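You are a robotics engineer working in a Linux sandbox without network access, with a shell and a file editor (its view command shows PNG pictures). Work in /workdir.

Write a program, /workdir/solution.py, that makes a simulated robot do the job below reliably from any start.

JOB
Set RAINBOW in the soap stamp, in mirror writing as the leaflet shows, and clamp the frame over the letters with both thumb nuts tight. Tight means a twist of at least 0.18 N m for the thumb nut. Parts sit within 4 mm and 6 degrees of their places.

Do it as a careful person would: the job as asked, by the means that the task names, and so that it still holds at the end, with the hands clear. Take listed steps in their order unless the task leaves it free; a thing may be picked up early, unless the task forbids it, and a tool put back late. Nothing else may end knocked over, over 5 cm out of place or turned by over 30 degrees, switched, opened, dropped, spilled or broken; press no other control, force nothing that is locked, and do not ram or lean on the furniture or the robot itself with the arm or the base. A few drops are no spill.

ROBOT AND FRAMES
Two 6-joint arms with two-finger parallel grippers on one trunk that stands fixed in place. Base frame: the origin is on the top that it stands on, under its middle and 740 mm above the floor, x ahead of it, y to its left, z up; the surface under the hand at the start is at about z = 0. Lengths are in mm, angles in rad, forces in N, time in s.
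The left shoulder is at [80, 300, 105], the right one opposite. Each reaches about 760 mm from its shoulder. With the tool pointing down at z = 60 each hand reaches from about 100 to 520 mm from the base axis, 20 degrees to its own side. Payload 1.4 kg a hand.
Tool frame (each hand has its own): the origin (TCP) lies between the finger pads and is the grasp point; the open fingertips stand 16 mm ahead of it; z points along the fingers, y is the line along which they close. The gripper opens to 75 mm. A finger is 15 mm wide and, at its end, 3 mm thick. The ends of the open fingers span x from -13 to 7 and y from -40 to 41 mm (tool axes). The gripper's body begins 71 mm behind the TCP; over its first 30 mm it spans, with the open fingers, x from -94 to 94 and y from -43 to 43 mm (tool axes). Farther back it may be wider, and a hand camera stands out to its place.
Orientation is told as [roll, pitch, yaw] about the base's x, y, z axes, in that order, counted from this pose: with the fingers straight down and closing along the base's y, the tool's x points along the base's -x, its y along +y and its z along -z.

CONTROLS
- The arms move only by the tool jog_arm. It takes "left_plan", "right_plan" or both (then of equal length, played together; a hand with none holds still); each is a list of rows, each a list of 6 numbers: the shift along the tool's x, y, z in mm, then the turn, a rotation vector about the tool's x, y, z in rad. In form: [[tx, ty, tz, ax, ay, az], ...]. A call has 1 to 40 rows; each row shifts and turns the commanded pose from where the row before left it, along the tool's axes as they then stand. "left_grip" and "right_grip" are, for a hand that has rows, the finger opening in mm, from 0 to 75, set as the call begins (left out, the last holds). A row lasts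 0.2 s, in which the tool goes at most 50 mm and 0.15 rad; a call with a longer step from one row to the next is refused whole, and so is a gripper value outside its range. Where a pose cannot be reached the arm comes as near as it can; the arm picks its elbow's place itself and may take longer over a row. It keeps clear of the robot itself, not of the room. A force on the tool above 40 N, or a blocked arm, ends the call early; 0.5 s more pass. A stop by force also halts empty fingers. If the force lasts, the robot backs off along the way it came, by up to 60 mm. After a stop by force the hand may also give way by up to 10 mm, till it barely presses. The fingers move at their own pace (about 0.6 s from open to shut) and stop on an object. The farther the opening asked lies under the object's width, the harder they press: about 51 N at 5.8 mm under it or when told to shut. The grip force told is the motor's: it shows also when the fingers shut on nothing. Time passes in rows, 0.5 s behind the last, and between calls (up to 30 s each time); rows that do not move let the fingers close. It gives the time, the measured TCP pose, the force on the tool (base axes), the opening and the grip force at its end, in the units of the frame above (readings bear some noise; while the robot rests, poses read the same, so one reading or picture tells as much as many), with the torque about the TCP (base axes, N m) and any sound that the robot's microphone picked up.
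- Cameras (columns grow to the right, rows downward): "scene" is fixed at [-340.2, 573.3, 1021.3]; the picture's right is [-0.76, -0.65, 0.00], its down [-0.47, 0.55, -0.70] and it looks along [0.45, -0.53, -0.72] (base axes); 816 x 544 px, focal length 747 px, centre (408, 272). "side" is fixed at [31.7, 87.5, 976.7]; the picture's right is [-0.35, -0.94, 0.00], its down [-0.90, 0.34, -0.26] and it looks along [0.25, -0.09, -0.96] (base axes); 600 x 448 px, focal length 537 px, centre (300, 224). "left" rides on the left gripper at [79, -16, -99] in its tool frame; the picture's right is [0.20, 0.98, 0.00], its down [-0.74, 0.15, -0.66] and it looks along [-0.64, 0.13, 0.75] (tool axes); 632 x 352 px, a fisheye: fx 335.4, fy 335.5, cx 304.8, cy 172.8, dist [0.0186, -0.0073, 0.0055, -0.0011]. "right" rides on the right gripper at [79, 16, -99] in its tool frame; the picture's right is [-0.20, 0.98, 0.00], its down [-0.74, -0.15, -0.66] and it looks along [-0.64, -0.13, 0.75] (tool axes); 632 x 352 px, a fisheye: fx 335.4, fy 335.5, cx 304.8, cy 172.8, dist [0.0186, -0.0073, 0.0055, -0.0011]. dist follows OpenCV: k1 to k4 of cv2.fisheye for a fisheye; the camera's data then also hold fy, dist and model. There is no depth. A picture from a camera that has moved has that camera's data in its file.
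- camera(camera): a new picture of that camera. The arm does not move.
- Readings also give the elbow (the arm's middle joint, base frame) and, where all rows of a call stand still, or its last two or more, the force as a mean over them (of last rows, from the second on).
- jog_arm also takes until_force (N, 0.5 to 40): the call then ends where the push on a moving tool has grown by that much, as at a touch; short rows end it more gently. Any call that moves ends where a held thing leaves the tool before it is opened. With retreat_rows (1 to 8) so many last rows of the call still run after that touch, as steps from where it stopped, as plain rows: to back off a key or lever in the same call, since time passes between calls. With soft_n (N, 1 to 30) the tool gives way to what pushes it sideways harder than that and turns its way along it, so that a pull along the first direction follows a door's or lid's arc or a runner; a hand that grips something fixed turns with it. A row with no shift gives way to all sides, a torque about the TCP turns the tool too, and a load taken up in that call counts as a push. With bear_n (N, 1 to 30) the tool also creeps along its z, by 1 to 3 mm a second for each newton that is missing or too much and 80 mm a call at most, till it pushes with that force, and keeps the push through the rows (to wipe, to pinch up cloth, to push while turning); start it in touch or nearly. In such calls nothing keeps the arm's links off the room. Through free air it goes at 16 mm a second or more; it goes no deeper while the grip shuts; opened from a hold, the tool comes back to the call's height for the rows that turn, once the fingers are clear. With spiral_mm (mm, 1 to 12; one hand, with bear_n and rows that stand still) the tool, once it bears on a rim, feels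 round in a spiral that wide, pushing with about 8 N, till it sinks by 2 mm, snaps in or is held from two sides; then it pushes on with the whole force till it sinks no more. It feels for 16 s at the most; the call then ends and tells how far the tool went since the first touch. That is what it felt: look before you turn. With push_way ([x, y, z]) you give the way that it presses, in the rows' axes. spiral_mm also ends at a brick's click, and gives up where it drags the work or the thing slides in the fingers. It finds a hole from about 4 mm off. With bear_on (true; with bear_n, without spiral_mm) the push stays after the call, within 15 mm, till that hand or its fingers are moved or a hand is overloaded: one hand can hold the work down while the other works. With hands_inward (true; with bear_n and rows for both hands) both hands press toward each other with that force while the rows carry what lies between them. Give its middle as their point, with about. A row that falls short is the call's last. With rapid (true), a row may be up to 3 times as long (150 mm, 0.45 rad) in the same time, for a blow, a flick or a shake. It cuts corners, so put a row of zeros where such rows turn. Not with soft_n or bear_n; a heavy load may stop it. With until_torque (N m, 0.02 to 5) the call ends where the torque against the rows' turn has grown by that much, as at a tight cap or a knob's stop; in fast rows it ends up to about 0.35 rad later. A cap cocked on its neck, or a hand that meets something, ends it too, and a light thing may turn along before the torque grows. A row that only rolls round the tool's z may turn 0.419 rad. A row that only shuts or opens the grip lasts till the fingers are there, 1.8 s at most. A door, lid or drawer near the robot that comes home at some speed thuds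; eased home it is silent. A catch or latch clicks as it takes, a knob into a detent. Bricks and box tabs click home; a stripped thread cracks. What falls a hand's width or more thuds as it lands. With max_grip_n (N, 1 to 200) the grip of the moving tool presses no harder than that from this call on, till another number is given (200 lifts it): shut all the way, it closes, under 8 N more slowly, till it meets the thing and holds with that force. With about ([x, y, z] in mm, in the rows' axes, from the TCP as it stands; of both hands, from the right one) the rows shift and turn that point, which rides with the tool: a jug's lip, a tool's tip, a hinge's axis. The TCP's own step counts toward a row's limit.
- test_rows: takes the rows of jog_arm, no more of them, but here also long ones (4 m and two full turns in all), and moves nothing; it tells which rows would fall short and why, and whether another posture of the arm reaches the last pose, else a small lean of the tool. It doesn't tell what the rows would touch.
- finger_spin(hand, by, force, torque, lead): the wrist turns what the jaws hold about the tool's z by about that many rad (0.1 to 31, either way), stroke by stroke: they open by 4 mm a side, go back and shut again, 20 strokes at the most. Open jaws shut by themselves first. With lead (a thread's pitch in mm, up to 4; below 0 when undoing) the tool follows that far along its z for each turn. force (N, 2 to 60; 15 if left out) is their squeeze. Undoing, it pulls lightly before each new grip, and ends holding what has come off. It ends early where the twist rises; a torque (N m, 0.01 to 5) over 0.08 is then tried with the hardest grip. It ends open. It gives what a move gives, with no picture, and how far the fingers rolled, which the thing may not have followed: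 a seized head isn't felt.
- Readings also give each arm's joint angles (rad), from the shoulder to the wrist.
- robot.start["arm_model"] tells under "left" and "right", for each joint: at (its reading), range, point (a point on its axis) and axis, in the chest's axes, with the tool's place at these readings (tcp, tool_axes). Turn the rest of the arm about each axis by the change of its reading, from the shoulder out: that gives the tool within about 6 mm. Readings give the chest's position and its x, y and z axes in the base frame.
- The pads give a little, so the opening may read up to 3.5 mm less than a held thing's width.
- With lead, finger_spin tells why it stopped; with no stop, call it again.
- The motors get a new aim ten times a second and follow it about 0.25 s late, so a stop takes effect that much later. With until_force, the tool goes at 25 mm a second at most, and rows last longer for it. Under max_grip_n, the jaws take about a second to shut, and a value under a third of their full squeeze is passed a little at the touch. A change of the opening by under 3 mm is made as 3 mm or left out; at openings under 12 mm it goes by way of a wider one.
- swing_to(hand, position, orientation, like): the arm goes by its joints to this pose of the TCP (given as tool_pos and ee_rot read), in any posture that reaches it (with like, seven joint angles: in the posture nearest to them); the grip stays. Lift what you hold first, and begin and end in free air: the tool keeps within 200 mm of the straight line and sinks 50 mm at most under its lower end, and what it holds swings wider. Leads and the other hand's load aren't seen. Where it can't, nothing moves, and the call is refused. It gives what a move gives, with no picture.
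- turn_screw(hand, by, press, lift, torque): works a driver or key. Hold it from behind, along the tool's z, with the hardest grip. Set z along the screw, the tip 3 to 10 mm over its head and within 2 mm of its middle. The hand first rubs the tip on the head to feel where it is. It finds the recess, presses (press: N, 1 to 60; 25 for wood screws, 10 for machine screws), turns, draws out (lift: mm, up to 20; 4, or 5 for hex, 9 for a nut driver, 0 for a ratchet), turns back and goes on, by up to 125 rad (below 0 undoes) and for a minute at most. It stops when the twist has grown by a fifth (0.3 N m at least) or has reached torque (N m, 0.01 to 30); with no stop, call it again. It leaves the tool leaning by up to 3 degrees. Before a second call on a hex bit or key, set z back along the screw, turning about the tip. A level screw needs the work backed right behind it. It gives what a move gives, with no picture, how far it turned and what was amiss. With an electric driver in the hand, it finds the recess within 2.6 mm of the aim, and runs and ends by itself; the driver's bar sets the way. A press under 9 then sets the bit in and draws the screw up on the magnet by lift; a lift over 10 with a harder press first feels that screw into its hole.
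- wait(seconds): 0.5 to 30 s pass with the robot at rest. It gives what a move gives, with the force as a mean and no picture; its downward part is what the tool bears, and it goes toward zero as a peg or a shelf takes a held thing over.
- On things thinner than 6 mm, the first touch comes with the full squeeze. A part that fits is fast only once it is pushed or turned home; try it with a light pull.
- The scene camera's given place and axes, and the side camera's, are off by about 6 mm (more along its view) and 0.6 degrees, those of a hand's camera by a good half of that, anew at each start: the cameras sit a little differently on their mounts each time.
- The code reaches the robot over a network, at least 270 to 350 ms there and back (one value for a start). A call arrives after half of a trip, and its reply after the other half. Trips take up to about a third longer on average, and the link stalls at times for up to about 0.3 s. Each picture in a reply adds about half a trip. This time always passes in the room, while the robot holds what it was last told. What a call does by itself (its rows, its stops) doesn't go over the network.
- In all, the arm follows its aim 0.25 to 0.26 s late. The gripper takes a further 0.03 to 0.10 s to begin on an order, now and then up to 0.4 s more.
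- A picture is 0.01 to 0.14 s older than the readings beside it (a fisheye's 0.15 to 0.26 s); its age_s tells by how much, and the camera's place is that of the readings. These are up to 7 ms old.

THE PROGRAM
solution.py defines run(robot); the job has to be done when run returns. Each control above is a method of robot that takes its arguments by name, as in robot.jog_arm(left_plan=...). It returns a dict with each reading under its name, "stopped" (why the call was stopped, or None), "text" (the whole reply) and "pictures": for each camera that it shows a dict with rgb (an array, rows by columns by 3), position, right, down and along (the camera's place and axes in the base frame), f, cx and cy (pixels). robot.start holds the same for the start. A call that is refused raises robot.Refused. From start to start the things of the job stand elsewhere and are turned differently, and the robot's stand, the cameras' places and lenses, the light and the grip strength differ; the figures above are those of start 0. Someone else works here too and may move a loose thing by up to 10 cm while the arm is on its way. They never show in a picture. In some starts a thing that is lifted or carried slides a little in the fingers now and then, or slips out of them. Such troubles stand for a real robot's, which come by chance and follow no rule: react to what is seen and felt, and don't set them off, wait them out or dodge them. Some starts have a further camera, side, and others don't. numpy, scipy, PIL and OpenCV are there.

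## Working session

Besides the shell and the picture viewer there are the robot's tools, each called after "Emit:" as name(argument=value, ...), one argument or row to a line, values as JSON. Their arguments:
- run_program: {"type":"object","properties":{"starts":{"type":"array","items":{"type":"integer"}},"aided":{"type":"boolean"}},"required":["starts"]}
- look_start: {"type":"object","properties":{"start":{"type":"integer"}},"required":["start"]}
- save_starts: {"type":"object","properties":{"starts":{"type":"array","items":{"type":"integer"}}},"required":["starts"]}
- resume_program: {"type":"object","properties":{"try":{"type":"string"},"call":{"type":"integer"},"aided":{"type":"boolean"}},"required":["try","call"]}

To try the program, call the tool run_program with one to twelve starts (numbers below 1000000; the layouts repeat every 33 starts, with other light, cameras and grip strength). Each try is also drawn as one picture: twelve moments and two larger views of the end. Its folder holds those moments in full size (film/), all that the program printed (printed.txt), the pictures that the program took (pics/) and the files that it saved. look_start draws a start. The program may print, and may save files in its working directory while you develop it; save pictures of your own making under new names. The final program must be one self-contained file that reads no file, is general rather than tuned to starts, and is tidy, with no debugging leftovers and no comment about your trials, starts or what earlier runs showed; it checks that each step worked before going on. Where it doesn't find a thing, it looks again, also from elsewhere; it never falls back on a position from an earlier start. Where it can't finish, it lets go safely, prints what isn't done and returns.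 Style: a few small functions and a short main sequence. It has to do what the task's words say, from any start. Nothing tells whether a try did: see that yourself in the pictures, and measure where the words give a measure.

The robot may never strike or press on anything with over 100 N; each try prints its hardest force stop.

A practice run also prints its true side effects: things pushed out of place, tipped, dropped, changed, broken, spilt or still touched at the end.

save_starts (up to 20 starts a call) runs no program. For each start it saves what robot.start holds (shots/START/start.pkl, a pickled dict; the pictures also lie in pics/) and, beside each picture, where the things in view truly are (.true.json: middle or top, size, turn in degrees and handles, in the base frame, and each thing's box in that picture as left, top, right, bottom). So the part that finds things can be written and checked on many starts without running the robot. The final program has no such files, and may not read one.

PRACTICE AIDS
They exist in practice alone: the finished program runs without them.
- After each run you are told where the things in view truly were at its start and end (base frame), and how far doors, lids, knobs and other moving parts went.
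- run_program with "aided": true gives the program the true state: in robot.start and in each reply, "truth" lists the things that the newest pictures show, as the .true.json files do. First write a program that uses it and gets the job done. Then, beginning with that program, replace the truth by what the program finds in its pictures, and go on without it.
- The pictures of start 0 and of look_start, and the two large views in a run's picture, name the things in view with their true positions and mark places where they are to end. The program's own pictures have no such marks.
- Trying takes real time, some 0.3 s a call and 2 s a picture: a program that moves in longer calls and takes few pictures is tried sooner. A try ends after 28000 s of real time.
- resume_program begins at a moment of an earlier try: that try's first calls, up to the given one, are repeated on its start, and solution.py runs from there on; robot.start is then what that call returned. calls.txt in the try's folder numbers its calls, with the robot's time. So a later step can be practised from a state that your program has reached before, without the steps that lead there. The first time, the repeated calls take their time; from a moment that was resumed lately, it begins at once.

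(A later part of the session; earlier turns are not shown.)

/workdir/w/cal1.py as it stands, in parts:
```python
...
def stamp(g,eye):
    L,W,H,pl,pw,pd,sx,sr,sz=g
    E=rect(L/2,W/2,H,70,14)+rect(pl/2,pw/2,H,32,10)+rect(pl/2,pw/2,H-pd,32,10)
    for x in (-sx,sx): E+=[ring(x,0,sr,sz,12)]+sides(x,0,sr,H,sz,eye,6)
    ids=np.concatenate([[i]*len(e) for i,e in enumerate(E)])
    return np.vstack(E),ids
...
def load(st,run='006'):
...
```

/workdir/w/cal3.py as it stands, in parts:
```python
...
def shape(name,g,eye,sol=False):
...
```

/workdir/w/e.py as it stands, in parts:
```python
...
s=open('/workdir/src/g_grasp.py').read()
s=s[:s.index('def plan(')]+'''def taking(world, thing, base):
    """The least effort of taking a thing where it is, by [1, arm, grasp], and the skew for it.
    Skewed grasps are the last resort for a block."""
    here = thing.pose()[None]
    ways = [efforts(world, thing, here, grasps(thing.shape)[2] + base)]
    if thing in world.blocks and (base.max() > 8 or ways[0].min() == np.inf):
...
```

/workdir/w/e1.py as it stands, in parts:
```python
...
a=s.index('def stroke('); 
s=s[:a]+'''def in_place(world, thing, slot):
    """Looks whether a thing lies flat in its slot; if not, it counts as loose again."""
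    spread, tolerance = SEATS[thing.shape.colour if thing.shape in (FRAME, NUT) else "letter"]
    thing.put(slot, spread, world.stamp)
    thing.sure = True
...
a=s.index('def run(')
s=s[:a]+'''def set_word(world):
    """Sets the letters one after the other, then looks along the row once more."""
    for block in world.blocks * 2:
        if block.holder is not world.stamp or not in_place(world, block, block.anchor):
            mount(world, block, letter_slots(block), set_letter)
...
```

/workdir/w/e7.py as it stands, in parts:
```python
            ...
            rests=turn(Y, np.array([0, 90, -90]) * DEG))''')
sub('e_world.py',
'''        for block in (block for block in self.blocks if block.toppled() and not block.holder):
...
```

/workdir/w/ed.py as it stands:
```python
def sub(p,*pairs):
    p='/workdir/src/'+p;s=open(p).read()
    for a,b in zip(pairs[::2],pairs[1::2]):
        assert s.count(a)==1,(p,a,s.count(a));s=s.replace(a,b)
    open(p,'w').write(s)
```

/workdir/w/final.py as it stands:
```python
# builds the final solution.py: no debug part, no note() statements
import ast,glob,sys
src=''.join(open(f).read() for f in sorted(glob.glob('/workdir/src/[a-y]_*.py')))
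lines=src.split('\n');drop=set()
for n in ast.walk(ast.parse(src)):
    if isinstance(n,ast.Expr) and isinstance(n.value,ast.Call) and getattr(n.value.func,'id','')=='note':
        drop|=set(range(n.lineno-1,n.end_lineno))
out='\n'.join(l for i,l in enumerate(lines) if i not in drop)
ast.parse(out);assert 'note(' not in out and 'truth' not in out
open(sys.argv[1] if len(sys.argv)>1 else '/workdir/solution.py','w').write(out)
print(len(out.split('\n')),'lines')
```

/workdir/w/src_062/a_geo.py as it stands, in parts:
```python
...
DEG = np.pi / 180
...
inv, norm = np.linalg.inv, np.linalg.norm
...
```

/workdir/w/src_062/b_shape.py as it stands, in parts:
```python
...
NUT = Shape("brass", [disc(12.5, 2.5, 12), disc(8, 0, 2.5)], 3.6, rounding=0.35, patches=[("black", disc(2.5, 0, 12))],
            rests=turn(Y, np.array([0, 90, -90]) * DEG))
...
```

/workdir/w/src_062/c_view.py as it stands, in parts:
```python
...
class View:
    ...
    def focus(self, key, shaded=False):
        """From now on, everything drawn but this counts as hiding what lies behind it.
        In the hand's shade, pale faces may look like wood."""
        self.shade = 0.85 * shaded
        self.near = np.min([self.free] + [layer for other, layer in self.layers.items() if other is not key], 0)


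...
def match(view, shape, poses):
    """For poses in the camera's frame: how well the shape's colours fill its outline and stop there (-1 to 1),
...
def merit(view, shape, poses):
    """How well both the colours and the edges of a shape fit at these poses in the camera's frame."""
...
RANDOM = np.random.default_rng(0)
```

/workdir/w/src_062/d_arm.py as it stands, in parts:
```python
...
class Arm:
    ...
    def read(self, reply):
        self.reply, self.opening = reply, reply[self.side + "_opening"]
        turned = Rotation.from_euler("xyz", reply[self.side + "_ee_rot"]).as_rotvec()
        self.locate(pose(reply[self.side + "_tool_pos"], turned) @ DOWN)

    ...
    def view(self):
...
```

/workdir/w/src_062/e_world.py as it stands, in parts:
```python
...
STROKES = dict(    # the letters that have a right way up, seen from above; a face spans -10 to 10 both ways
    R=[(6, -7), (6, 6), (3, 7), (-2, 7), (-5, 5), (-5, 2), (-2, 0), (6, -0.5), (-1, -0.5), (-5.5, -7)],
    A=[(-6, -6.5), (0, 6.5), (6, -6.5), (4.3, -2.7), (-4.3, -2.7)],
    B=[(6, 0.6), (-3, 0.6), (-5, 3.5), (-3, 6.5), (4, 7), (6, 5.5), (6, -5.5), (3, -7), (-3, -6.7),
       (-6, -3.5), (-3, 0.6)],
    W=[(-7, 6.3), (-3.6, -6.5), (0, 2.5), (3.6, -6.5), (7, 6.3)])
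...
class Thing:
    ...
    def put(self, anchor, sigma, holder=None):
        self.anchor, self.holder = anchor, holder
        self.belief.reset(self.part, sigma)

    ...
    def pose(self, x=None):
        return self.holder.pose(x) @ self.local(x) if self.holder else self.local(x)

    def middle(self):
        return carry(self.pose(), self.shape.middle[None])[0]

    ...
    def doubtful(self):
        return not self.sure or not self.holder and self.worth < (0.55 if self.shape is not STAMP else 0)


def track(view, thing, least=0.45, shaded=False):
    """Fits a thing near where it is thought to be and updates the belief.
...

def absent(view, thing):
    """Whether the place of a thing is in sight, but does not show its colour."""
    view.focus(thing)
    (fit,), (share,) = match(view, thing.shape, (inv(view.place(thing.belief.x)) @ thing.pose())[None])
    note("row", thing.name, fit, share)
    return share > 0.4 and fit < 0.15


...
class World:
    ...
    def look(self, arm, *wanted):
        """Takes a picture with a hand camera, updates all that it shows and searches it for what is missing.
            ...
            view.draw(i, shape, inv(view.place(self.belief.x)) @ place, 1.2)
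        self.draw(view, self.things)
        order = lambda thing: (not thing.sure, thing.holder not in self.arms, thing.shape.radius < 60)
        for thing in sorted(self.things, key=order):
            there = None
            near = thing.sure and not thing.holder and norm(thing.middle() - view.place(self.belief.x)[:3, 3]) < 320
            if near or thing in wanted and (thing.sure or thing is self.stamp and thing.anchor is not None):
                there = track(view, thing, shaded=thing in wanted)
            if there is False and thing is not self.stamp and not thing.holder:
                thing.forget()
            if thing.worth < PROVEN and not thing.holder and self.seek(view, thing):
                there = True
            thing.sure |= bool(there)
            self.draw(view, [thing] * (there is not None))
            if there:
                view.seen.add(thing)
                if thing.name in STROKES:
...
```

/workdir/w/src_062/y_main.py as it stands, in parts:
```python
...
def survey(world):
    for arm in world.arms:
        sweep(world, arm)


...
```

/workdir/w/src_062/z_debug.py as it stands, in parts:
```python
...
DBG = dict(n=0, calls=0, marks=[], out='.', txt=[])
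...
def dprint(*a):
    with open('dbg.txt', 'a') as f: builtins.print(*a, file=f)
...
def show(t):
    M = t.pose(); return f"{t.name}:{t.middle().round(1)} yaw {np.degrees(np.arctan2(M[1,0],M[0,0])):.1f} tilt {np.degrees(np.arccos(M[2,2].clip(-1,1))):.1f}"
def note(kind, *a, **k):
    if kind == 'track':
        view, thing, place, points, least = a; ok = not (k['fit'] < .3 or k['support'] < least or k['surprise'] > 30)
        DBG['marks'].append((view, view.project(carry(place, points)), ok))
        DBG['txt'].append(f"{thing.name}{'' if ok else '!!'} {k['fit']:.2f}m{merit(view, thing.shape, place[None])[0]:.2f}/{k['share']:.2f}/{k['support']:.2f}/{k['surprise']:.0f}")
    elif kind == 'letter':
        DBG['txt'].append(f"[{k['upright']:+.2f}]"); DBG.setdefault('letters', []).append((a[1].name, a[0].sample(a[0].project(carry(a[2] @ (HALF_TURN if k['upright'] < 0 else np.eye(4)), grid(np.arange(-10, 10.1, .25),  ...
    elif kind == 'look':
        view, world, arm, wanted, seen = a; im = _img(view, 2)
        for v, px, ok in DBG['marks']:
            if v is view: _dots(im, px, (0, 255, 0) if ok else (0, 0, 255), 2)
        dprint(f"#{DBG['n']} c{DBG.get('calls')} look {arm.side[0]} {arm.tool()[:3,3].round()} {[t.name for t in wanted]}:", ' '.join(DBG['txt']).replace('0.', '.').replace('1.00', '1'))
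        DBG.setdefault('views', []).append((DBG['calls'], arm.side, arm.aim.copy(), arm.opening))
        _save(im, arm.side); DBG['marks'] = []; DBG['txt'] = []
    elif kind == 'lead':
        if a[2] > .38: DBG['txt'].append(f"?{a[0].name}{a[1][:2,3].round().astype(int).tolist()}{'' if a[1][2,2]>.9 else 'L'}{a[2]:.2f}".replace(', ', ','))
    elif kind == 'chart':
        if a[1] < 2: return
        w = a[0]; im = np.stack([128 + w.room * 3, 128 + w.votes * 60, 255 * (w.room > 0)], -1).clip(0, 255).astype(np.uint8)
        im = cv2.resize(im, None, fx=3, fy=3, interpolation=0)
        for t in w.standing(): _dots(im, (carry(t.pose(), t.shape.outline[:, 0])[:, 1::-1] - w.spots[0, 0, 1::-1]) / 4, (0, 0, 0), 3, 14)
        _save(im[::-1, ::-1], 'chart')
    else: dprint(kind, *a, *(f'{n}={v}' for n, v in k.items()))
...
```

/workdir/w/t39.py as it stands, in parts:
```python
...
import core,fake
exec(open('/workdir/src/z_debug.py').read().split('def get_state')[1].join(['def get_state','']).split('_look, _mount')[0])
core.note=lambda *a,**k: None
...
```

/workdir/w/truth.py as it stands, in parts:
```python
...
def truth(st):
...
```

```bash
cd /workdir/w; ls *.py *.sh | tr '\n' ' '; cat fake.py; cat build.sh; cat ../runs/062_start212/pics/011_right.json; ls ../runs/062_start212/pics/*.png | xargs -n1 basename | head -50 | tr '\n' ' '
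```

```text
acq.py after.py arm0.py brief.sh build.sh cal1.py cal2.py cal3.py cal4.py calls.py core.py crop.py crops.py e.py e1.py e2.py e3.py e4.py e5.py e6.py e7.py ed.py fake.py final.py fing.py fit1.py fit2.py hook_rim.py idle.py k1.py k2.py k3.py k4.py k5.py k6.py k7.py k8.py kin.py lib.py lib0.py maps.py mont.py nutlog.sh off.py p1.py p2.py p_reach.py p_sp.py p_t.py p_tq.py plays.py probe.py rect.py relook.py resume.py show.sh sol_062.py sol_before_wrap.py sol_h25.py sol_h33.py sol_old.py st.py strokes.py t.py t1.py t10.py t11.py t12.py t13.py t14.py t15.py t16.py t17.py t18.py t19.py t2.py t20.py t21.py t22.py t22b.py t23.py t24.py t25.py t26.py t27.py t28.py t29.py t3.py t30.py t31.py t32.py t33.py t34.py t35.py t35b.py t36.py t37.py t38.py t39.py t4.py t5.py t6.py t7.py t9.py tail.py tailcalls.py truth.py vis0.py wrap.py # replay: python fake.py runs/NNN_startS   (feeds recorded replies to the current code)
import sys,pickle,os,cv2,numpy as np
sys.path.insert(0,'/workdir')
class Refused(Exception): pass
def fat(r):
    r=dict(r)
    if r.get('pictures'): r['pictures']={c:dict(p,rgb=cv2.imdecode(p['rgb'],1)) if 'rgb' in p else p for c,p in r['pictures'].items()}
    return r
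class Replay:
    Refused=Refused
    def __init__(s,d): s.log=pickle.load(open(d+'/log.pkl','rb'));s.start=fat(s.log[0][2]);s.i=0
    def __getattr__(s,name):
        def call(**k):
            s.i+=1
            if s.i>=len(s.log) or s.log[s.i][0]!=name: print('replay ends at',s.i,name);raise SystemExit
            if isinstance(s.log[s.i][2],str): raise Refused(s.log[s.i][2])
            return fat(s.log[s.i][2])
        return call
if __name__=='__main__':
    import solution
    d=os.path.abspath(sys.argv[1]);os.makedirs('/tmp/rp',exist_ok=True);os.chdir('/tmp/rp');os.system('rm -rf dbg dbg.txt')
    solution.run(Replay(d))
cd /workdir; cat src/[a-z]_*.py > solution.py; python -c "import solution"
{"position": [262.5, -10.3, 272.5], "right": [0.8757, 0.4427, 0.1925], "down": [0.2366, -0.7412, 0.6282], "along": [0.4208, -0.5045, -0.7538], "f": 335.4, "cx": 304.8, "cy": 172.8, "fy": 335.5, "dist": [0.0186, -0.0073, 0.0055, -0.0011], "model": "fisheye", "age_s": 0.23}000_left.png 000_right.png 000_scene.png 000_side.png 011_right.png 015_right.png 020_right.png 024_right.png 028_right.png 032_right.png 036_right.png 040_right.png 044_right.png 048_right.png 052_right.png 060_left.png 064_left.png 068_left.png 072_left.png 076_left.png 079_left.png 083_left.png 086_left.png 090_left.png 094_left.png 097_left.png 105_right.png 109_right.png 118_right.png 120_right.png 129_right.png 138_left.png 141_left.png 153_left.png 157_left.png 167_right.png 170_right.png 182_right.png 184_right.png 192_right.png 196_right.png 209_right.png 213_right.png 216_right.png 229_right.png 232_right.png 241_right.png 245_right.png 256_right.png 258_right.png xargs: basename: terminated by signal 13
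```

```bash
cd /workdir/w; export OMP_NUM_THREADS=1; cat > survey.py <<'EOF'
# python survey.py RUN [n] : replays the first n hand pictures of a try (from pics/) through World.look
import sys,glob,json,os,pickle,cv2,numpy as np
src=''.join(open(f).read() for f in sorted(glob.glob('/workdir/src/[a-z]_*.py')))
exec(src)
d=sorted(glob.glob(f'/workdir/runs/{sys.argv[1]}*'))[0];N=int(sys.argv[2]) if len(sys.argv)>2 else 22
out='/tmp/sv_'+os.path.basename(d);os.system(f'rm -rf {out}');os.makedirs(out);os.chdir(out)
def pic(f): return dict(json.load(open(f[:-3]+'json')),rgb=cv2.imread(f)[...,::-1].copy())
st=pickle.load(open(f"/workdir/shots/{d.split('start')[1]}/start.pkl",'rb'))
class R:
    start=st
    def camera(s,camera): return dict(pictures={camera:s.p})
r=R();w=World(r)
if len(sys.argv)>3: RANDOM=np.random.default_rng(int(sys.argv[3]))
for f in [f for f in sorted(glob.glob(d+'/pics/*.png')) if '/000' not in f][:N]:
    arm=w.arms['left' in os.path.basename(f)];r.p=pic(f);arm.aim=None;arm.opening=14 if arm.jaws.sure else 75
    w.look(arm)
    if w.stamp.anchor is not None: dprint('     ',show(w.stamp),round(w.stamp.worth,2),w.stamp.sure,[a_.round(1) for a_ in (np.degrees(w.belief.x[arm.offsets]),)])
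for t in w.things:
    if t.anchor is not None: dprint(show(t),round(t.worth,2),t.sure)
EOF
ls ../shots | tr '\n' ' '
```

```text
0 1 10 11 12 13 14 15 16 17 18 19 2 20 21 22 23 24 25 26 27 28 29 3 30 31 32 33 34 35 36 37 38 39 4 5 6 7 8 9 
```

Emit:
save_starts(
  starts=[212],
)

```text
shots/212: start.pkl, pics/000_scene.true.json, pics/000_right.true.json, pics/000_left.true.json, pics/000_side.true.json
```

```bash
cd /workdir/w; export OMP_NUM_THREADS=1; python survey.py 062_start212 26; sed -E 's/(rack|frame|nut [12]|[RAINBOW])(!!)? [-.0-9m/]+ ?//g; s/\[[+-][.0-9]+\] ?//g; s/\?(rack|frame|nut [12]|[RAINBOW])\[[-0-9,]+\]L?[.0-9]+ ?//g' /tmp/sv_062_start212/dbg.txt | cut -c1-200
```

```text
#0 c0 look r [315. -76. 170.] []: fingers .56m.57/.99/.78/1 ?stamp[504,-137].53 stamp!! .75m.50/.78/.14/4 ?stamp[504,-137].53 stamp!! .68m.47/.76/.23/4 ?stamp[222,-33].50 ?stamp[530,7].42 ?stamp[527,7
#1 c0 look r [ 307. -139.  162.] []: ?stamp[221,-31].61 ?stamp[495,-143].53 stamp!! .69m.44/.72/.15/2 ?stamp[451,-394].45 ?stamp[489,-204].43 ?stamp[452,-363].38 
#2 c0 look r [260. -64. 165.] []: ?stamp[218,-39].75 ?stamp[218,-13].68 ?stamp[509,8].47 stamp!! .67m.45/.93/.08/0 ?stamp[513,-8].46 stamp!! .67m.45/.86/.12/0 ?stamp[500,-43].39 
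#3 c0 look r [151.  -9. 163.] []: ?stamp[220,-40].72 stamp .71m.69/.99/.76/2 
      stamp:[217.1 -40.8  20. ] yaw -89.8 tilt 0.1 0.69 True [array([-0. ,  0.4,  0.5,  2.8,  0.4, -1.3])]
#4 c0 look r [  43. -119.  170.] []: 
      stamp:[216.8 -40.7  20. ] yaw -89.8 tilt 0.1 0.69 True [array([-0. ,  0.3,  0.5,  2.8,  0.3, -1.3])]
#5 c0 look r [  96. -164.  168.] []: 
      stamp:[216.7 -40.5  20.1] yaw -89.7 tilt 0.1 0.69 True [array([-0. ,  0.7,  0.4,  2.8,  0.4, -1.3])]
#6 c0 look r [ 203. -211.  170.] []: 
      stamp:[215.6 -39.9  20. ] yaw -89.2 tilt 0.0 0.69 True [array([-0. ,  1. ,  0.5,  2.5,  0.1, -1.7])]
#7 c0 look r [ 250. -344.  176.] []: 
      stamp:[215.8 -39.5  20. ] yaw -89.2 tilt 0.1 0.69 True [array([-0. ,  0.8,  0.5,  2.4,  0.2, -1.8])]
#8 c0 look r [ 228. -298.  171.] []: 
      stamp:[215.9 -39.7  20. ] yaw -89.2 tilt 0.1 0.69 True [array([-0. ,  0.8,  0.5,  2.5,  0.2, -1.8])]
#9 c0 look r [ 179. -388.  172.] []: 
      stamp:[215.9 -39.7  20. ] yaw -89.2 tilt 0.1 0.69 True [array([-0. ,  0.8,  0.5,  2.5,  0.2, -1.8])]
#10 c0 look r [ 344. -382.  163.] []: 
      stamp:[215.9 -39.7  20. ] yaw -89.2 tilt 0.1 0.69 True [array([-0. ,  0.8,  0.5,  2.5,  0.2, -1.8])]
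#11 c0 look l [312.  67. 174.] []: fingers .67m.63/.99/.80/1 
      stamp:[215.4 -40.8  20. ] yaw -89.1 tilt 0.0 0.69 True [array([ 0. ,  0.1,  0.2, -0.4, -1. , -2.4])]
#12 c0 look l [306. 134. 169.] []: stamp .99m.71/.47/.85/16
      stamp:[217.5 -38.6  19.9] yaw -89.5 tilt 0.1 0.71 True [array([ 0.2,  0.4,  0.2,  0.1, -1.1, -2.2])]
#13 c0 look l [252.  54. 172.] []: stamp .99m.79/.76/.67/8 
      stamp:[219.1 -38.4  19.9] yaw -90.0 tilt 0.1 0.79 True [array([ 0.4,  0.4,  0.2, -0.3, -1.3, -1.5])]
#14 c0 look l [141.  -5. 166.] []: stamp .70m.69/.99/.85/8 
      stamp:[217.3 -39.6  19.9] yaw -90.2 tilt 0.1 0.79 True [array([ 0.3,  0.4,  0.2, -1. , -1. , -1.5])]
#15 c0 look l [ 26.  98. 177.] []: 
      stamp:[217.2 -39.5  20. ] yaw -90.2 tilt 0.1 0.79 True [array([ 0.2,  0.3,  0.3, -1. , -1.2, -1.7])]
#16 c0 look l [ 85. 146. 172.] []: 
      stamp:[217.3 -40.1  20. ] yaw -90.3 tilt 0.1 0.79 True [array([ 0.3,  0.4, -0. , -0.9, -1. , -1.6])]
#17 c0 look l [196. 200. 174.] []: 
      stamp:[216.7 -40.2  19.9] yaw -90.2 tilt 0.2 0.79 True [array([ 0.2,  0.1,  0.5, -1.5, -1.1, -1.8])]
#18 c0 look l [248. 350. 182.] []: 
      stamp:[216.7 -40.2  19.9] yaw -90.2 tilt 0.2 0.79 True [array([ 0.2,  0.1,  0.5, -1.5, -1.1, -1.8])]
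#19 c0 look l [226. 302. 172.] []: 
      stamp:[216.7 -40.2  19.9] yaw -90.2 tilt 0.2 0.79 True [array([ 0.2,  0.1,  0.5, -1.5, -1.1, -1.8])]
#20 c0 look l [173. 404. 174.] []: 
      stamp:[216.7 -40.2  19.9] yaw -90.2 tilt 0.2 0.79 True [array([ 0.2,  0.1,  0.5, -1.5, -1.1, -1.8])]
#21 c0 look l [344. 387. 167.] []: 
      stamp:[216.7 -40.2  19.9] yaw -90.2 tilt 0.2 0.79 True [array([ 0.2,  0.1,  0.5, -1.5, -1.1, -1.8])]
#22 c0 look r [153.  -4.  89.] []: stamp .92m.61/.33/.95/2 
      stamp:[217.  -40.7  20.1] yaw -90.1 tilt 0.1 0.79 True [array([-0. ,  0.5,  0.8,  2.5,  0.5, -1.3])]
#23 c0 look r [155. -46.  84.] []: stamp .70m.58/.66/.88/17 
      stamp:[217.  -41.   20.1] yaw -90.1 tilt 0.2 0.79 True [array([ 0. ,  0.3,  0.4,  2.8,  0.6, -1.3])]
#24 c0 look r [214. -35.  89.] []: stamp .74m.70/.95/.93/13 
      stamp:[217.1 -41.1  20.1] yaw -90.0 tilt 0.2 0.79 True [array([ 0.1,  0.3,  0.6,  2.7,  0.6, -1.2])]
#25 c0 look r [215. -37.  61.] []: stamp .61m.60/1/.62/19 
      stamp:[217.2 -41.   20.1] yaw -90.0 tilt 0.1 0.79 True [array([ 0. ,  0.3,  0.8,  2.5,  0.5, -1.3])]
stamp:[217.2 -41.   20.1] yaw -90.0 tilt 0.1 0.79 True
frame:[ 290.2 -213.3    3.8] yaw 0.0 tilt 0.3 0.86 True
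R:[153.3 -46.7  14.6] yaw -34.0 tilt 0.8 0.73 True
A:[427.4   4.8  14.3] yaw -7.1 tilt 1.5 0.72 True
I:[424.5 -79.1  15.3] yaw -93.2 tilt 0.8 0.71 True
N:[109.4  64.8  14.7] yaw -63.5 tilt 0.6 0.74 True
B:[ 300.2 -177.4   14.3] yaw -7.2 tilt 0.6 0.8 True
O:[283.8 116.3  14.5] yaw -3.5 tilt 1.2 0.8 True
W:[ 308.6 -263.2   13.1] yaw 113.6 tilt 0.4 0.77 True
nut 1:[186.5 183.1   6. ] yaw -2.8 tilt 1.5 0.8 True
nut 2:[124.  -97.7   6.2] yaw -79.0 tilt 1.1 0.75 True
rack:[315.  -41.    5.7] yaw -89.9 tilt 0.1 0 False
```

```bash
cd /workdir/w; export OMP_NUM_THREADS=1; for s in 1 2 3 4 5 6 7 8; do python survey.py 062_start212 4 $s;  sed -E 's/(rack|frame|nut [12]|[RAINBOW])(!!)? [-.0-9m/]+ ?//g; s/\[[+-][.0-9]+\] ?//g; s/\?(rack|frame|nut [12]|[RAINBOW])\[[-0-9,]+\]L?[.0-9]+ ?//g; s/\?stamp\[[45][-0-9,]+\][.0-9]+ (stamp!! [-.0-9m/]+)? ?//g' /tmp/sv_062_start212/dbg.txt | grep -E "^#|^stamp" | cut -c32-170; done
```

```text
]: fingers .56m.57/.99/.78/1 ?stamp[221,-85].38 ?stamp[220,-87].38 
] []: ?stamp[221,-6].44 
]: ?stamp[218,-42].74 ?stamp[218,-42].74 ?stamp[218,-44].73 ?stamp[218,15].67 
]: ?stamp[220,-39].71 stamp .71m.69/.99/.80/1 
89.9 tilt 0.1 0.69 True
]: fingers .56m.57/.99/.78/1 ?stamp[219,-88].38 
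] []: ?stamp[221,-31].61 
]: ?stamp[219,-38].75 ?stamp[218,-42].74 ?stamp[218,15].67 
]: ?stamp[219,-40].71 stamp .71m.69/.99/.76/1
89.9 tilt 0.1 0.69 True
]: fingers .56m.56/.99/.78/1 ?stamp[220,-23].58 
] []: ?stamp[219,-40].60 
]: ?stamp[220,-41].75 ?stamp[219,-43].74 ?stamp[219,15].68 stamp!! .89m.63/.67/.60/0 
]: ?stamp[220,-40].71 stamp .71m.69/.99/.91/1
90.1 tilt 0.1 0.69 True
]: fingers .56m.56/.99/.78/1 ?stamp[220,-40].45 ?stamp[220,-72].39 
] []: ?stamp[221,-31].61 
]: ?stamp[213,-40].75 ?stamp[213,-41].75 ?stamp[210,14].68 stamp .88m.63/.68/.61/3 
]: stamp .47m.43/.99/.51/2 ?stamp[214,-43].71 stamp .72m.69/.99/.74/0 
88.8 tilt 0.0 0.69 True
]: fingers .56m.57/.99/.76/1 ?stamp[219,-31].53 ?stamp[221,-72].39 
] []: ?stamp[221,-31].60 ?stamp[221,-21].51 
]: ?stamp[218,-39].75 ?stamp[218,-39].75 ?stamp[218,-6].68 stamp .92m.67/.68/.68/0 
]: stamp!! .62m.55/.99/.62/30 
90.0 tilt 0.0 0.67 True
]: fingers .56m.56/.99/.78/1 ?stamp[221,-56].41 ?stamp[220,-86].38 
] []: ?stamp[219,-40].60 
]: ?stamp[219,-41].75 ?stamp[219,-42].74 ?stamp[219,15].68 stamp .93m.66/.68/.65/0 
]: stamp .54m.47/.99/.50/2 
90.0 tilt 0.1 0.66 True
]: fingers .56m.57/.99/.78/1 ?stamp[220,-57].40 ?stamp[220,-72].39 
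] []: 
]: ?stamp[219,-43].74 ?stamp[220,-13].68 ?stamp[219,15].68 stamp .91m.66/.68/.67/0 
]: stamp!! .62m.55/.99/.62/31 
90.4 tilt 0.0 0.66 True
]: fingers .56m.57/.99/.78/1 ?stamp[221,-72].39 
] []: ?stamp[221,-24].53 
]: ?stamp[218,-39].75 ?stamp[218,-5].68 stamp .93m.67/.68/.66/0 
]: stamp .53m.47/.99/.51/2 
89.7 tilt 0.1 0.67 True
```

View /workdir/runs/062_start212/pics/020_right.png

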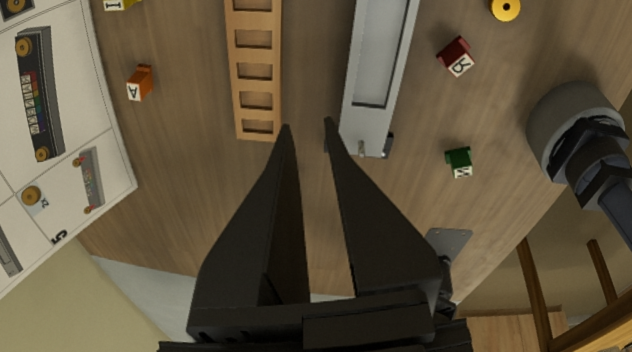

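```bash
cd /workdir/w; export OMP_NUM_THREADS=1; python - <<'EOF'
from ed import sub
sub('e_world.py','''def absent(view, thing):''','''def shift_along(view, thing):
    """A long thing that was first seen in part fits nearly as well when shifted along its length.
    Moves it to where it shows in full and fits clearly better."""
    shifts = np.arange(-75, 76, 3)
    places = thing.pose() @ pose(np.outer(shifts, X))
    seen = inv(view.place(thing.belief.x)) @ places
    view.focus(thing)
    worth, shares = merit(view, thing.shape, seen), match(view, thing.shape, seen)[1]
    note("along", thing, shifts[worth.argmax()], worth.max() - worth[abs(shifts) < 10].max(), shares[worth.argmax()])
    if shares[worth.argmax()] > 0.85 and worth.max() > worth[abs(shifts) < 10].max() + 0.05:
        thing.put(places[worth.argmax()], thing.sigma)
        track(view, thing)


def absent(view, thing):''',
'''            if there is False and thing is not self.stamp''','''            if near and not wanted and thing in (self.stamp, self.frame):
                shift_along(view, thing)
            if there is False and thing is not self.stamp''')
sub('z_debug.py',"""    elif kind == 'lead':""","""    elif kind == 'along':
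        if a[2] > 0: DBG['txt'].append(f"<{a[0].name[:2]} by {a[1]} gain {a[2]:.2f} share {a[3]:.2f}>")
    elif kind == 'lead':""")
EOF
for s in 4 5 6 7 8; do python survey.py 062_start212 15 $s;  sed -E 's/(rack|frame|nut [12]|[RAINBOW])(!!)? [-.0-9m/]+ ?//g; s/\[[+-][.0-9]+\] ?//g; s/\?(rack|frame|nut [12]|[RAINBOW])\[[-0-9,]+\]L?[.0-9]+ ?//g; s/\?stamp\[[45][-0-9,]+\][.0-9]+ (stamp!! [-.0-9m/]+)? ?//g' /tmp/sv_062_start212/dbg.txt | grep -E "^#.*(stamp|<)|^stamp" | cut -c1-4,32-170; done
```

```text
#0 c]: fingers .56m.56/.99/.78/1 ?stamp[220,-40].45 ?stamp[220,-72].39 
#1 c] []: ?stamp[221,-31].61 
#2 c]: ?stamp[213,-40].75 ?stamp[213,-41].75 ?stamp[210,14].68 stamp .88m.63/.68/.61/3 
#3 c]: stamp .47m.43/.99/.51/2 <st by 60 gain .25 share 1> stamp .70m.68/.99/.75/0 
#10 .] []: <fr by 75 gain .08 share .31>
#11 []: fingers .67m.63/.99/.79/1 <st by -12 gain .01 share .04> 
#12 []: stamp .99m.71/.47/.88/27
#13 []: stamp 1m.79/.76/.68/10 
#14 []: stamp .70m.69/.99/.77/11 
stam90.0 tilt 0.1 0.79 True
#0 c]: fingers .56m.57/.99/.76/1 ?stamp[219,-31].53 ?stamp[221,-72].39 
#1 c] []: ?stamp[221,-31].60 ?stamp[221,-21].51 
#2 c]: ?stamp[218,-39].75 ?stamp[218,-39].75 ?stamp[218,-6].68 stamp .92m.67/.68/.68/0 
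#3 c]: stamp!! .62m.55/.99/.62/30 <st by 36 gain .17 share 1> stamp .71m.69/.99/.74/1 
#10 .] []: <fr by 75 gain .08 share .31>
#12 []: stamp .99m.70/.46/.86/19
#13 []: stamp .99m.79/.76/.84/8 
#14 []: stamp .70m.69/.99/.76/8 
stam90.3 tilt 0.1 0.79 True
#0 c]: fingers .56m.56/.99/.78/1 ?stamp[221,-56].41 ?stamp[220,-86].38 
#1 c] []: ?stamp[219,-40].60 
#2 c]: ?stamp[219,-41].75 ?stamp[219,-42].74 ?stamp[219,15].68 stamp .93m.66/.68/.65/0 
#3 c]: stamp .54m.47/.99/.50/2 <st by 42 gain .21 share .99> stamp .70m.68/.99/.74/1 
#10 .] []: <fr by 75 gain .08 share .31>
#12 []: stamp .99m.71/.47/.84/17
#13 []: stamp .99m.79/.76/.84/9 
#14 []: stamp .70m.69/.99/.78/8 
stam90.4 tilt 0.2 0.79 True
#0 c]: fingers .56m.57/.99/.78/1 ?stamp[220,-57].40 ?stamp[220,-72].39 
#2 c]: ?stamp[219,-43].74 ?stamp[220,-13].68 ?stamp[219,15].68 stamp .91m.66/.68/.67/0 
#3 c]: stamp!! .62m.55/.99/.62/31 <st by 36 gain .17 share 1> stamp .71m.68/.99/.75/3 
#10 .] []: <fr by 75 gain .08 share .31>
#12 []: stamp!! .99m.70/.46/.88/34 <st by -18 gain .03 share .39>
#13 []: stamp .99m.77/.75/.83/10 
#14 []: stamp .70m.69/.99/.69/9 
stam90.2 tilt 0.2 0.77 True
#0 c]: fingers .56m.57/.99/.78/1 ?stamp[221,-72].39 
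#1 c] []: ?stamp[221,-24].53 
#2 c]: ?stamp[218,-39].75 ?stamp[218,-5].68 stamp .93m.67/.68/.66/0 
#3 c]: stamp .53m.47/.99/.51/2 <st by 42 gain .20 share 1> stamp .71m.68/.99/.75/1 
#10 .] []: <fr by 75 gain .08 share .31>
#12 []: stamp .99m.71/.47/.84/19
#13 []: stamp .99m.79/.76/.70/10 
#14 []: stamp .70m.69/.99/.79/9 
stam90.3 tilt 0.2 0.79 True
```

Emit:
save_starts(
  starts=[200,201,202,203,204,205,206,207,208,209,210,211],
)

```text
shots/200: start.pkl, pics/000_scene.true.json, pics/000_right.true.json, pics/000_left.true.json, pics/000_side.true.json
shots/201: start.pkl, pics/000_scene.true.json, pics/000_right.true.json, pics/000_left.true.json, pics/000_side.true.json
shots/202: start.pkl, pics/000_scene.true.json, pics/000_right.true.json, pics/000_left.true.json, pics/000_side.true.json
shots/203: start.pkl, pics/000_scene.true.json, pics/000_right.true.json, pics/000_left.true.json, pics/000_side.true.json
shots/204: start.pkl, pics/000_scene.true.json, pics/000_right.true.json, pics/000_left.true.json, pics/000_side.true.json
shots/205: start.pkl, pics/000_scene.true.json, pics/000_right.true.json, pics/000_left.true.json, pics/000_side.true.json
shots/206: start.pkl, pics/000_scene.true.json, pics/000_right.true.json, pics/000_left.true.json, pics/000_side.true.json
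shots/207: start.pkl, pics/000_scene.true.json, pics/000_right.true.json, pics/000_left.true.json, pics/000_side.true.json
shots/208: start.pkl, pics/000_scene.true.json, pics/000_right.true.json, pics/000_left.true.json, pics/000_side.true.json
shots/209: start.pkl, pics/000_scene.true.json, pics/000_right.true.json, pics/000_left.true.json, pics/000_side.true.json
shots/210: start.pkl, pics/000_scene.true.json, pics/000_right.true.json, pics/000_left.true.json, pics/000_side.true.json
shots/211: start.pkl, pics/000_scene.true.json, pics/000_right.true.json, pics/000_left.true.json, pics/000_side.true.json
```

Emit:
save_starts(
  starts=[213,214,215,216,217,218,219,220,221,222,223],
)

```text
shots/213: start.pkl, pics/000_scene.true.json, pics/000_right.true.json, pics/000_left.true.json, pics/000_side.true.json
shots/214: start.pkl, pics/000_scene.true.json, pics/000_right.true.json, pics/000_left.true.json, pics/000_side.true.json
shots/215: start.pkl, pics/000_scene.true.json, pics/000_right.true.json, pics/000_left.true.json, pics/000_side.true.json
shots/216: start.pkl, pics/000_scene.true.json, pics/000_right.true.json, pics/000_left.true.json, pics/000_side.true.json
shots/217: start.pkl, pics/000_scene.true.json, pics/000_right.true.json, pics/000_left.true.json, pics/000_side.true.json
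shots/218: start.pkl, pics/000_scene.true.json, pics/000_right.true.json, pics/000_left.true.json, pics/000_side.true.json
shots/219: start.pkl, pics/000_scene.true.json, pics/000_right.true.json, pics/000_left.true.json, pics/000_side.true.json
shots/220: start.pkl, pics/000_scene.true.json, pics/000_right.true.json, pics/000_left.true.json, pics/000_side.true.json
shots/221: start.pkl, pics/000_scene.true.json, pics/000_right.true.json, pics/000_left.true.json, pics/000_side.true.json
shots/222: start.pkl, pics/000_scene.true.json, pics/000_right.true.json, pics/000_left.true.json, pics/000_side.true.json
shots/223: start.pkl, pics/000_scene.true.json, pics/000_right.true.json, pics/000_left.true.json, pics/000_side.true.json
```

```bash
cd /workdir/w; cat truth.py; python -c "
from truth import truth
for s in (14,212):
    t=truth(s); print(type(t)); print([(x['name'],x['centre'],x.get('yaw'),x.get('tilt')) for x in (t.values() if isinstance(t,dict) else t)][:14])"
```

```text
import json,glob,numpy as np
def truth(st):
    out={}
    for f in sorted(glob.glob(f'/workdir/shots/{st}/pics/*.true.json')):
        for t in json.load(open(f))['things']:
            n=t['name']
            if n=='thumb nut': n+=' %d'%t['centre'][1]
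            out.setdefault(n,t)
    if 'soap stamp body' not in out and 'letter rack' in out: out['soap stamp body']=dict(name='soap stamp body',centre=list(np.array(out['letter rack']['centre'])-[98,0,-14]),yaw=-90,size=[210,44,40])
    if 'soap stamp body' not in out:
        c=np.array(out['green soap arch']['centre'])+[4,318,3]
        out['soap stamp body']=dict(name='soap stamp body',centre=list(c),yaw=-90,size=[210,44,40]);out['letter rack']=dict(name='letter rack',centre=list(c+[98,0,-14]),yaw=-90,size=[216,44,12])
    return out
<class 'dict'>
[('red letter block', [153.0, -46.0, 15.0], -34.0, 0), ('orange letter block', [428.0, 6.0, 15.0], -9.0, 0), ('yellow letter block', [425.0, -79.0, 15.0], -93.0, 0), ('green letter block', [109.0, 66.0, 15.0], 115.0, 0), ('teal letter block', [300.0, -176.0, 15.0], -7.0, 0), ('blue letter block', [284.0, 117.0, 15.0], 179.0, 0), ('purple letter block', [308.0, -263.0, 15.0], 114.0, 0), ('clamp frame', [290.0, -212.0, 4.0], 0.0, 0), ('thumb nut', [187.0, 184.0, 6.0], 150.0, 0), ('thumb nut', [124.0, -97.0, 6.0], 4.0, 0), ('red soap arch', [298.0, -342.0, 27.0], -86.0, 0), ('green soap arch', [213.0, -358.0, 17.0], -94.0, 0), ('yellow soap arch', [355.0, -500.0, 20.0], -93.0, 0), ('rainbow leaflet', [529.0, -500.0, 133.0], -90.0, 0)]
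<class 'dict'>
[('red letter block', [153.0, -46.0, 15.0], -34.0, 0), ('orange letter block', [428.0, 6.0, 15.0], -9.0, 0), ('yellow letter block', [425.0, -79.0, 15.0], -93.0, 0), ('green letter block', [109.0, 66.0, 15.0], 115.0, 0), ('teal letter block', [300.0, -176.0, 15.0], -7.0, 0), ('blue letter block', [284.0, 117.0, 15.0], 179.0, 0), ('purple letter block', [308.0, -263.0, 15.0], 114.0, 0), ('clamp frame', [290.0, -212.0, 4.0], 0.0, 0), ('thumb nut', [187.0, 184.0, 6.0], 150.0, 0), ('thumb nut', [124.0, -97.0, 6.0], 4.0, 0), ('red soap arch', [298.0, -342.0, 27.0], -86.0, 0), ('green soap arch', [213.0, -358.0, 17.0], -94.0, 0), ('yellow soap arch', [355.0, -500.0, 20.0], -93.0, 0), ('rainbow leaflet', [529.0, -500.0, 133.0], -90.0, 0)]
```

```bash
cd /workdir/w; export OMP_NUM_THREADS=1; cat > surveys.py <<'EOF'
# python surveys.py SEED RUN... : replays the surveys of tries and tells what is not found where it truly is
import sys,glob,json,os,pickle,cv2,numpy as np,time
import truth as T,fake
exec(''.join(open(f).read() for f in sorted(glob.glob('/workdir/src/[a-y]_*.py'))))
events=[]
def note(kind,*a,**k):
    if kind=='along' and a[2]>0.02 and a[3]>0.8: events.append(f"<{a[0].name} by {a[1]} gain {a[2]:.2f} share {a[3]:.2f}>")
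def pic(f): return dict(json.load(open(f[:-3]+'json')),rgb=cv2.imread(f)[...,::-1].copy())
for d in sys.argv[2:]:
    n=int(d.split('start')[1]);events.clear()
    st=fake.fat(pickle.load(open(d+'/log.pkl','rb'))[0][2]) if os.path.exists(d+'/log.pkl') else pickle.load(open(f"/workdir/shots/{n}/start.pkl",'rb'))
    class R:
        start=st
        def camera(s,camera): return dict(pictures={camera:s.p})
    r=R();w=World(r);RANDOM=np.random.default_rng(int(sys.argv[1]));last='right'
    for f in [f for f in sorted(glob.glob(d+'/pics/*.png')) if '/000' not in f][:22]:
        arm=w.arms['left' in os.path.basename(f)]
        if last=='left' and arm.side=='right': break
        last=arm.side;r.p=pic(f);arm.aim=None;arm.opening=14 if arm.jaws.sure else 75
        w.look(arm)
    tr={}
    for m in range(n%33,300,33):
        if os.path.exists(f'/workdir/shots/{m}'): tr={**T.truth(m),**tr}
    for t in w.things[:-1]:
        key={'stamp':'soap stamp body','frame':'clamp frame'}.get(t.name) or ('thumb nut' if t.shape is NUT else t.shape.colour+' letter')
        cs=[v for k,v in tr.items() if k.startswith(key)]
        if not t.sure: events.append(t.name+' unseen');continue
        if not cs: continue
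        v=min(cs,key=lambda v:norm(t.middle()-v['centre']));e=norm(t.middle()-v['centre'])
        if e>7 or t.doubtful(): events.append(f"{t.name} off {e:.0f} worth {t.worth:.2f} at {t.middle().round()}")
        elif t.name in STROKES and t.pose()[2,2]>.9 and np.cos(np.arctan2(t.pose()[1,0],t.pose()[0,0])-v['yaw']*DEG)<0.9: events.append(f'{t.name} yaw({t.upright:.2f})')
    if norm(w.nuts[0].middle()-w.nuts[1].middle())<20 if all(t.sure for t in w.nuts) else False: events.append('nuts same')
    print(os.path.basename(d),n%33,*events,flush=True)
EOF
(timeout 560 python surveys.py 1 ../runs/062* ../runs/050* > a1.txt 2>&1 &) ; timeout 560 python surveys.py 1 ../runs/055* ../runs/051* > a2.txt 2>&1; sleep 10; cat a1.txt a2.txt
```

```text
062_start212 14
062_start213 15
062_start214 16
062_start215 17
062_start216 18
062_start217 19
062_start218 20
062_start219 21 stamp off 71 worth 0.75 at [217. -44.  20.]
062_start220 22
062_start221 23 <stamp by 42 gain 0.20 share 0.99>
062_start222 24
062_start223 25
050_start66 0
050_start69 3
050_start71 5
050_start75 9
050_start76 10
050_start80 14
050_start82 16
050_start84 18
050_start86 20
050_start90 24
055_start200 2
055_start201 3
055_start202 4
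055_start203 5
055_start204 6 O unseen
055_start205 7
055_start206 8
055_start207 9 <stamp by 51 gain 0.22 share 0.99>
055_start208 10
055_start209 11
055_start210 12
055_start211 13
051_start67 1
051_start68 2
051_start70 4
051_start72 6
051_start73 7
051_start74 8 R yaw(0.00)
051_start77 11
051_start78 12
051_start79 13
051_start81 15
```

```bash
cd /workdir/w; python final.py; cd ..; awk 'length>120' solution.py | wc -l; cp solution.py w/sol_063.py; cp -r src w/src_063
```

```text
1716 lines
0
```

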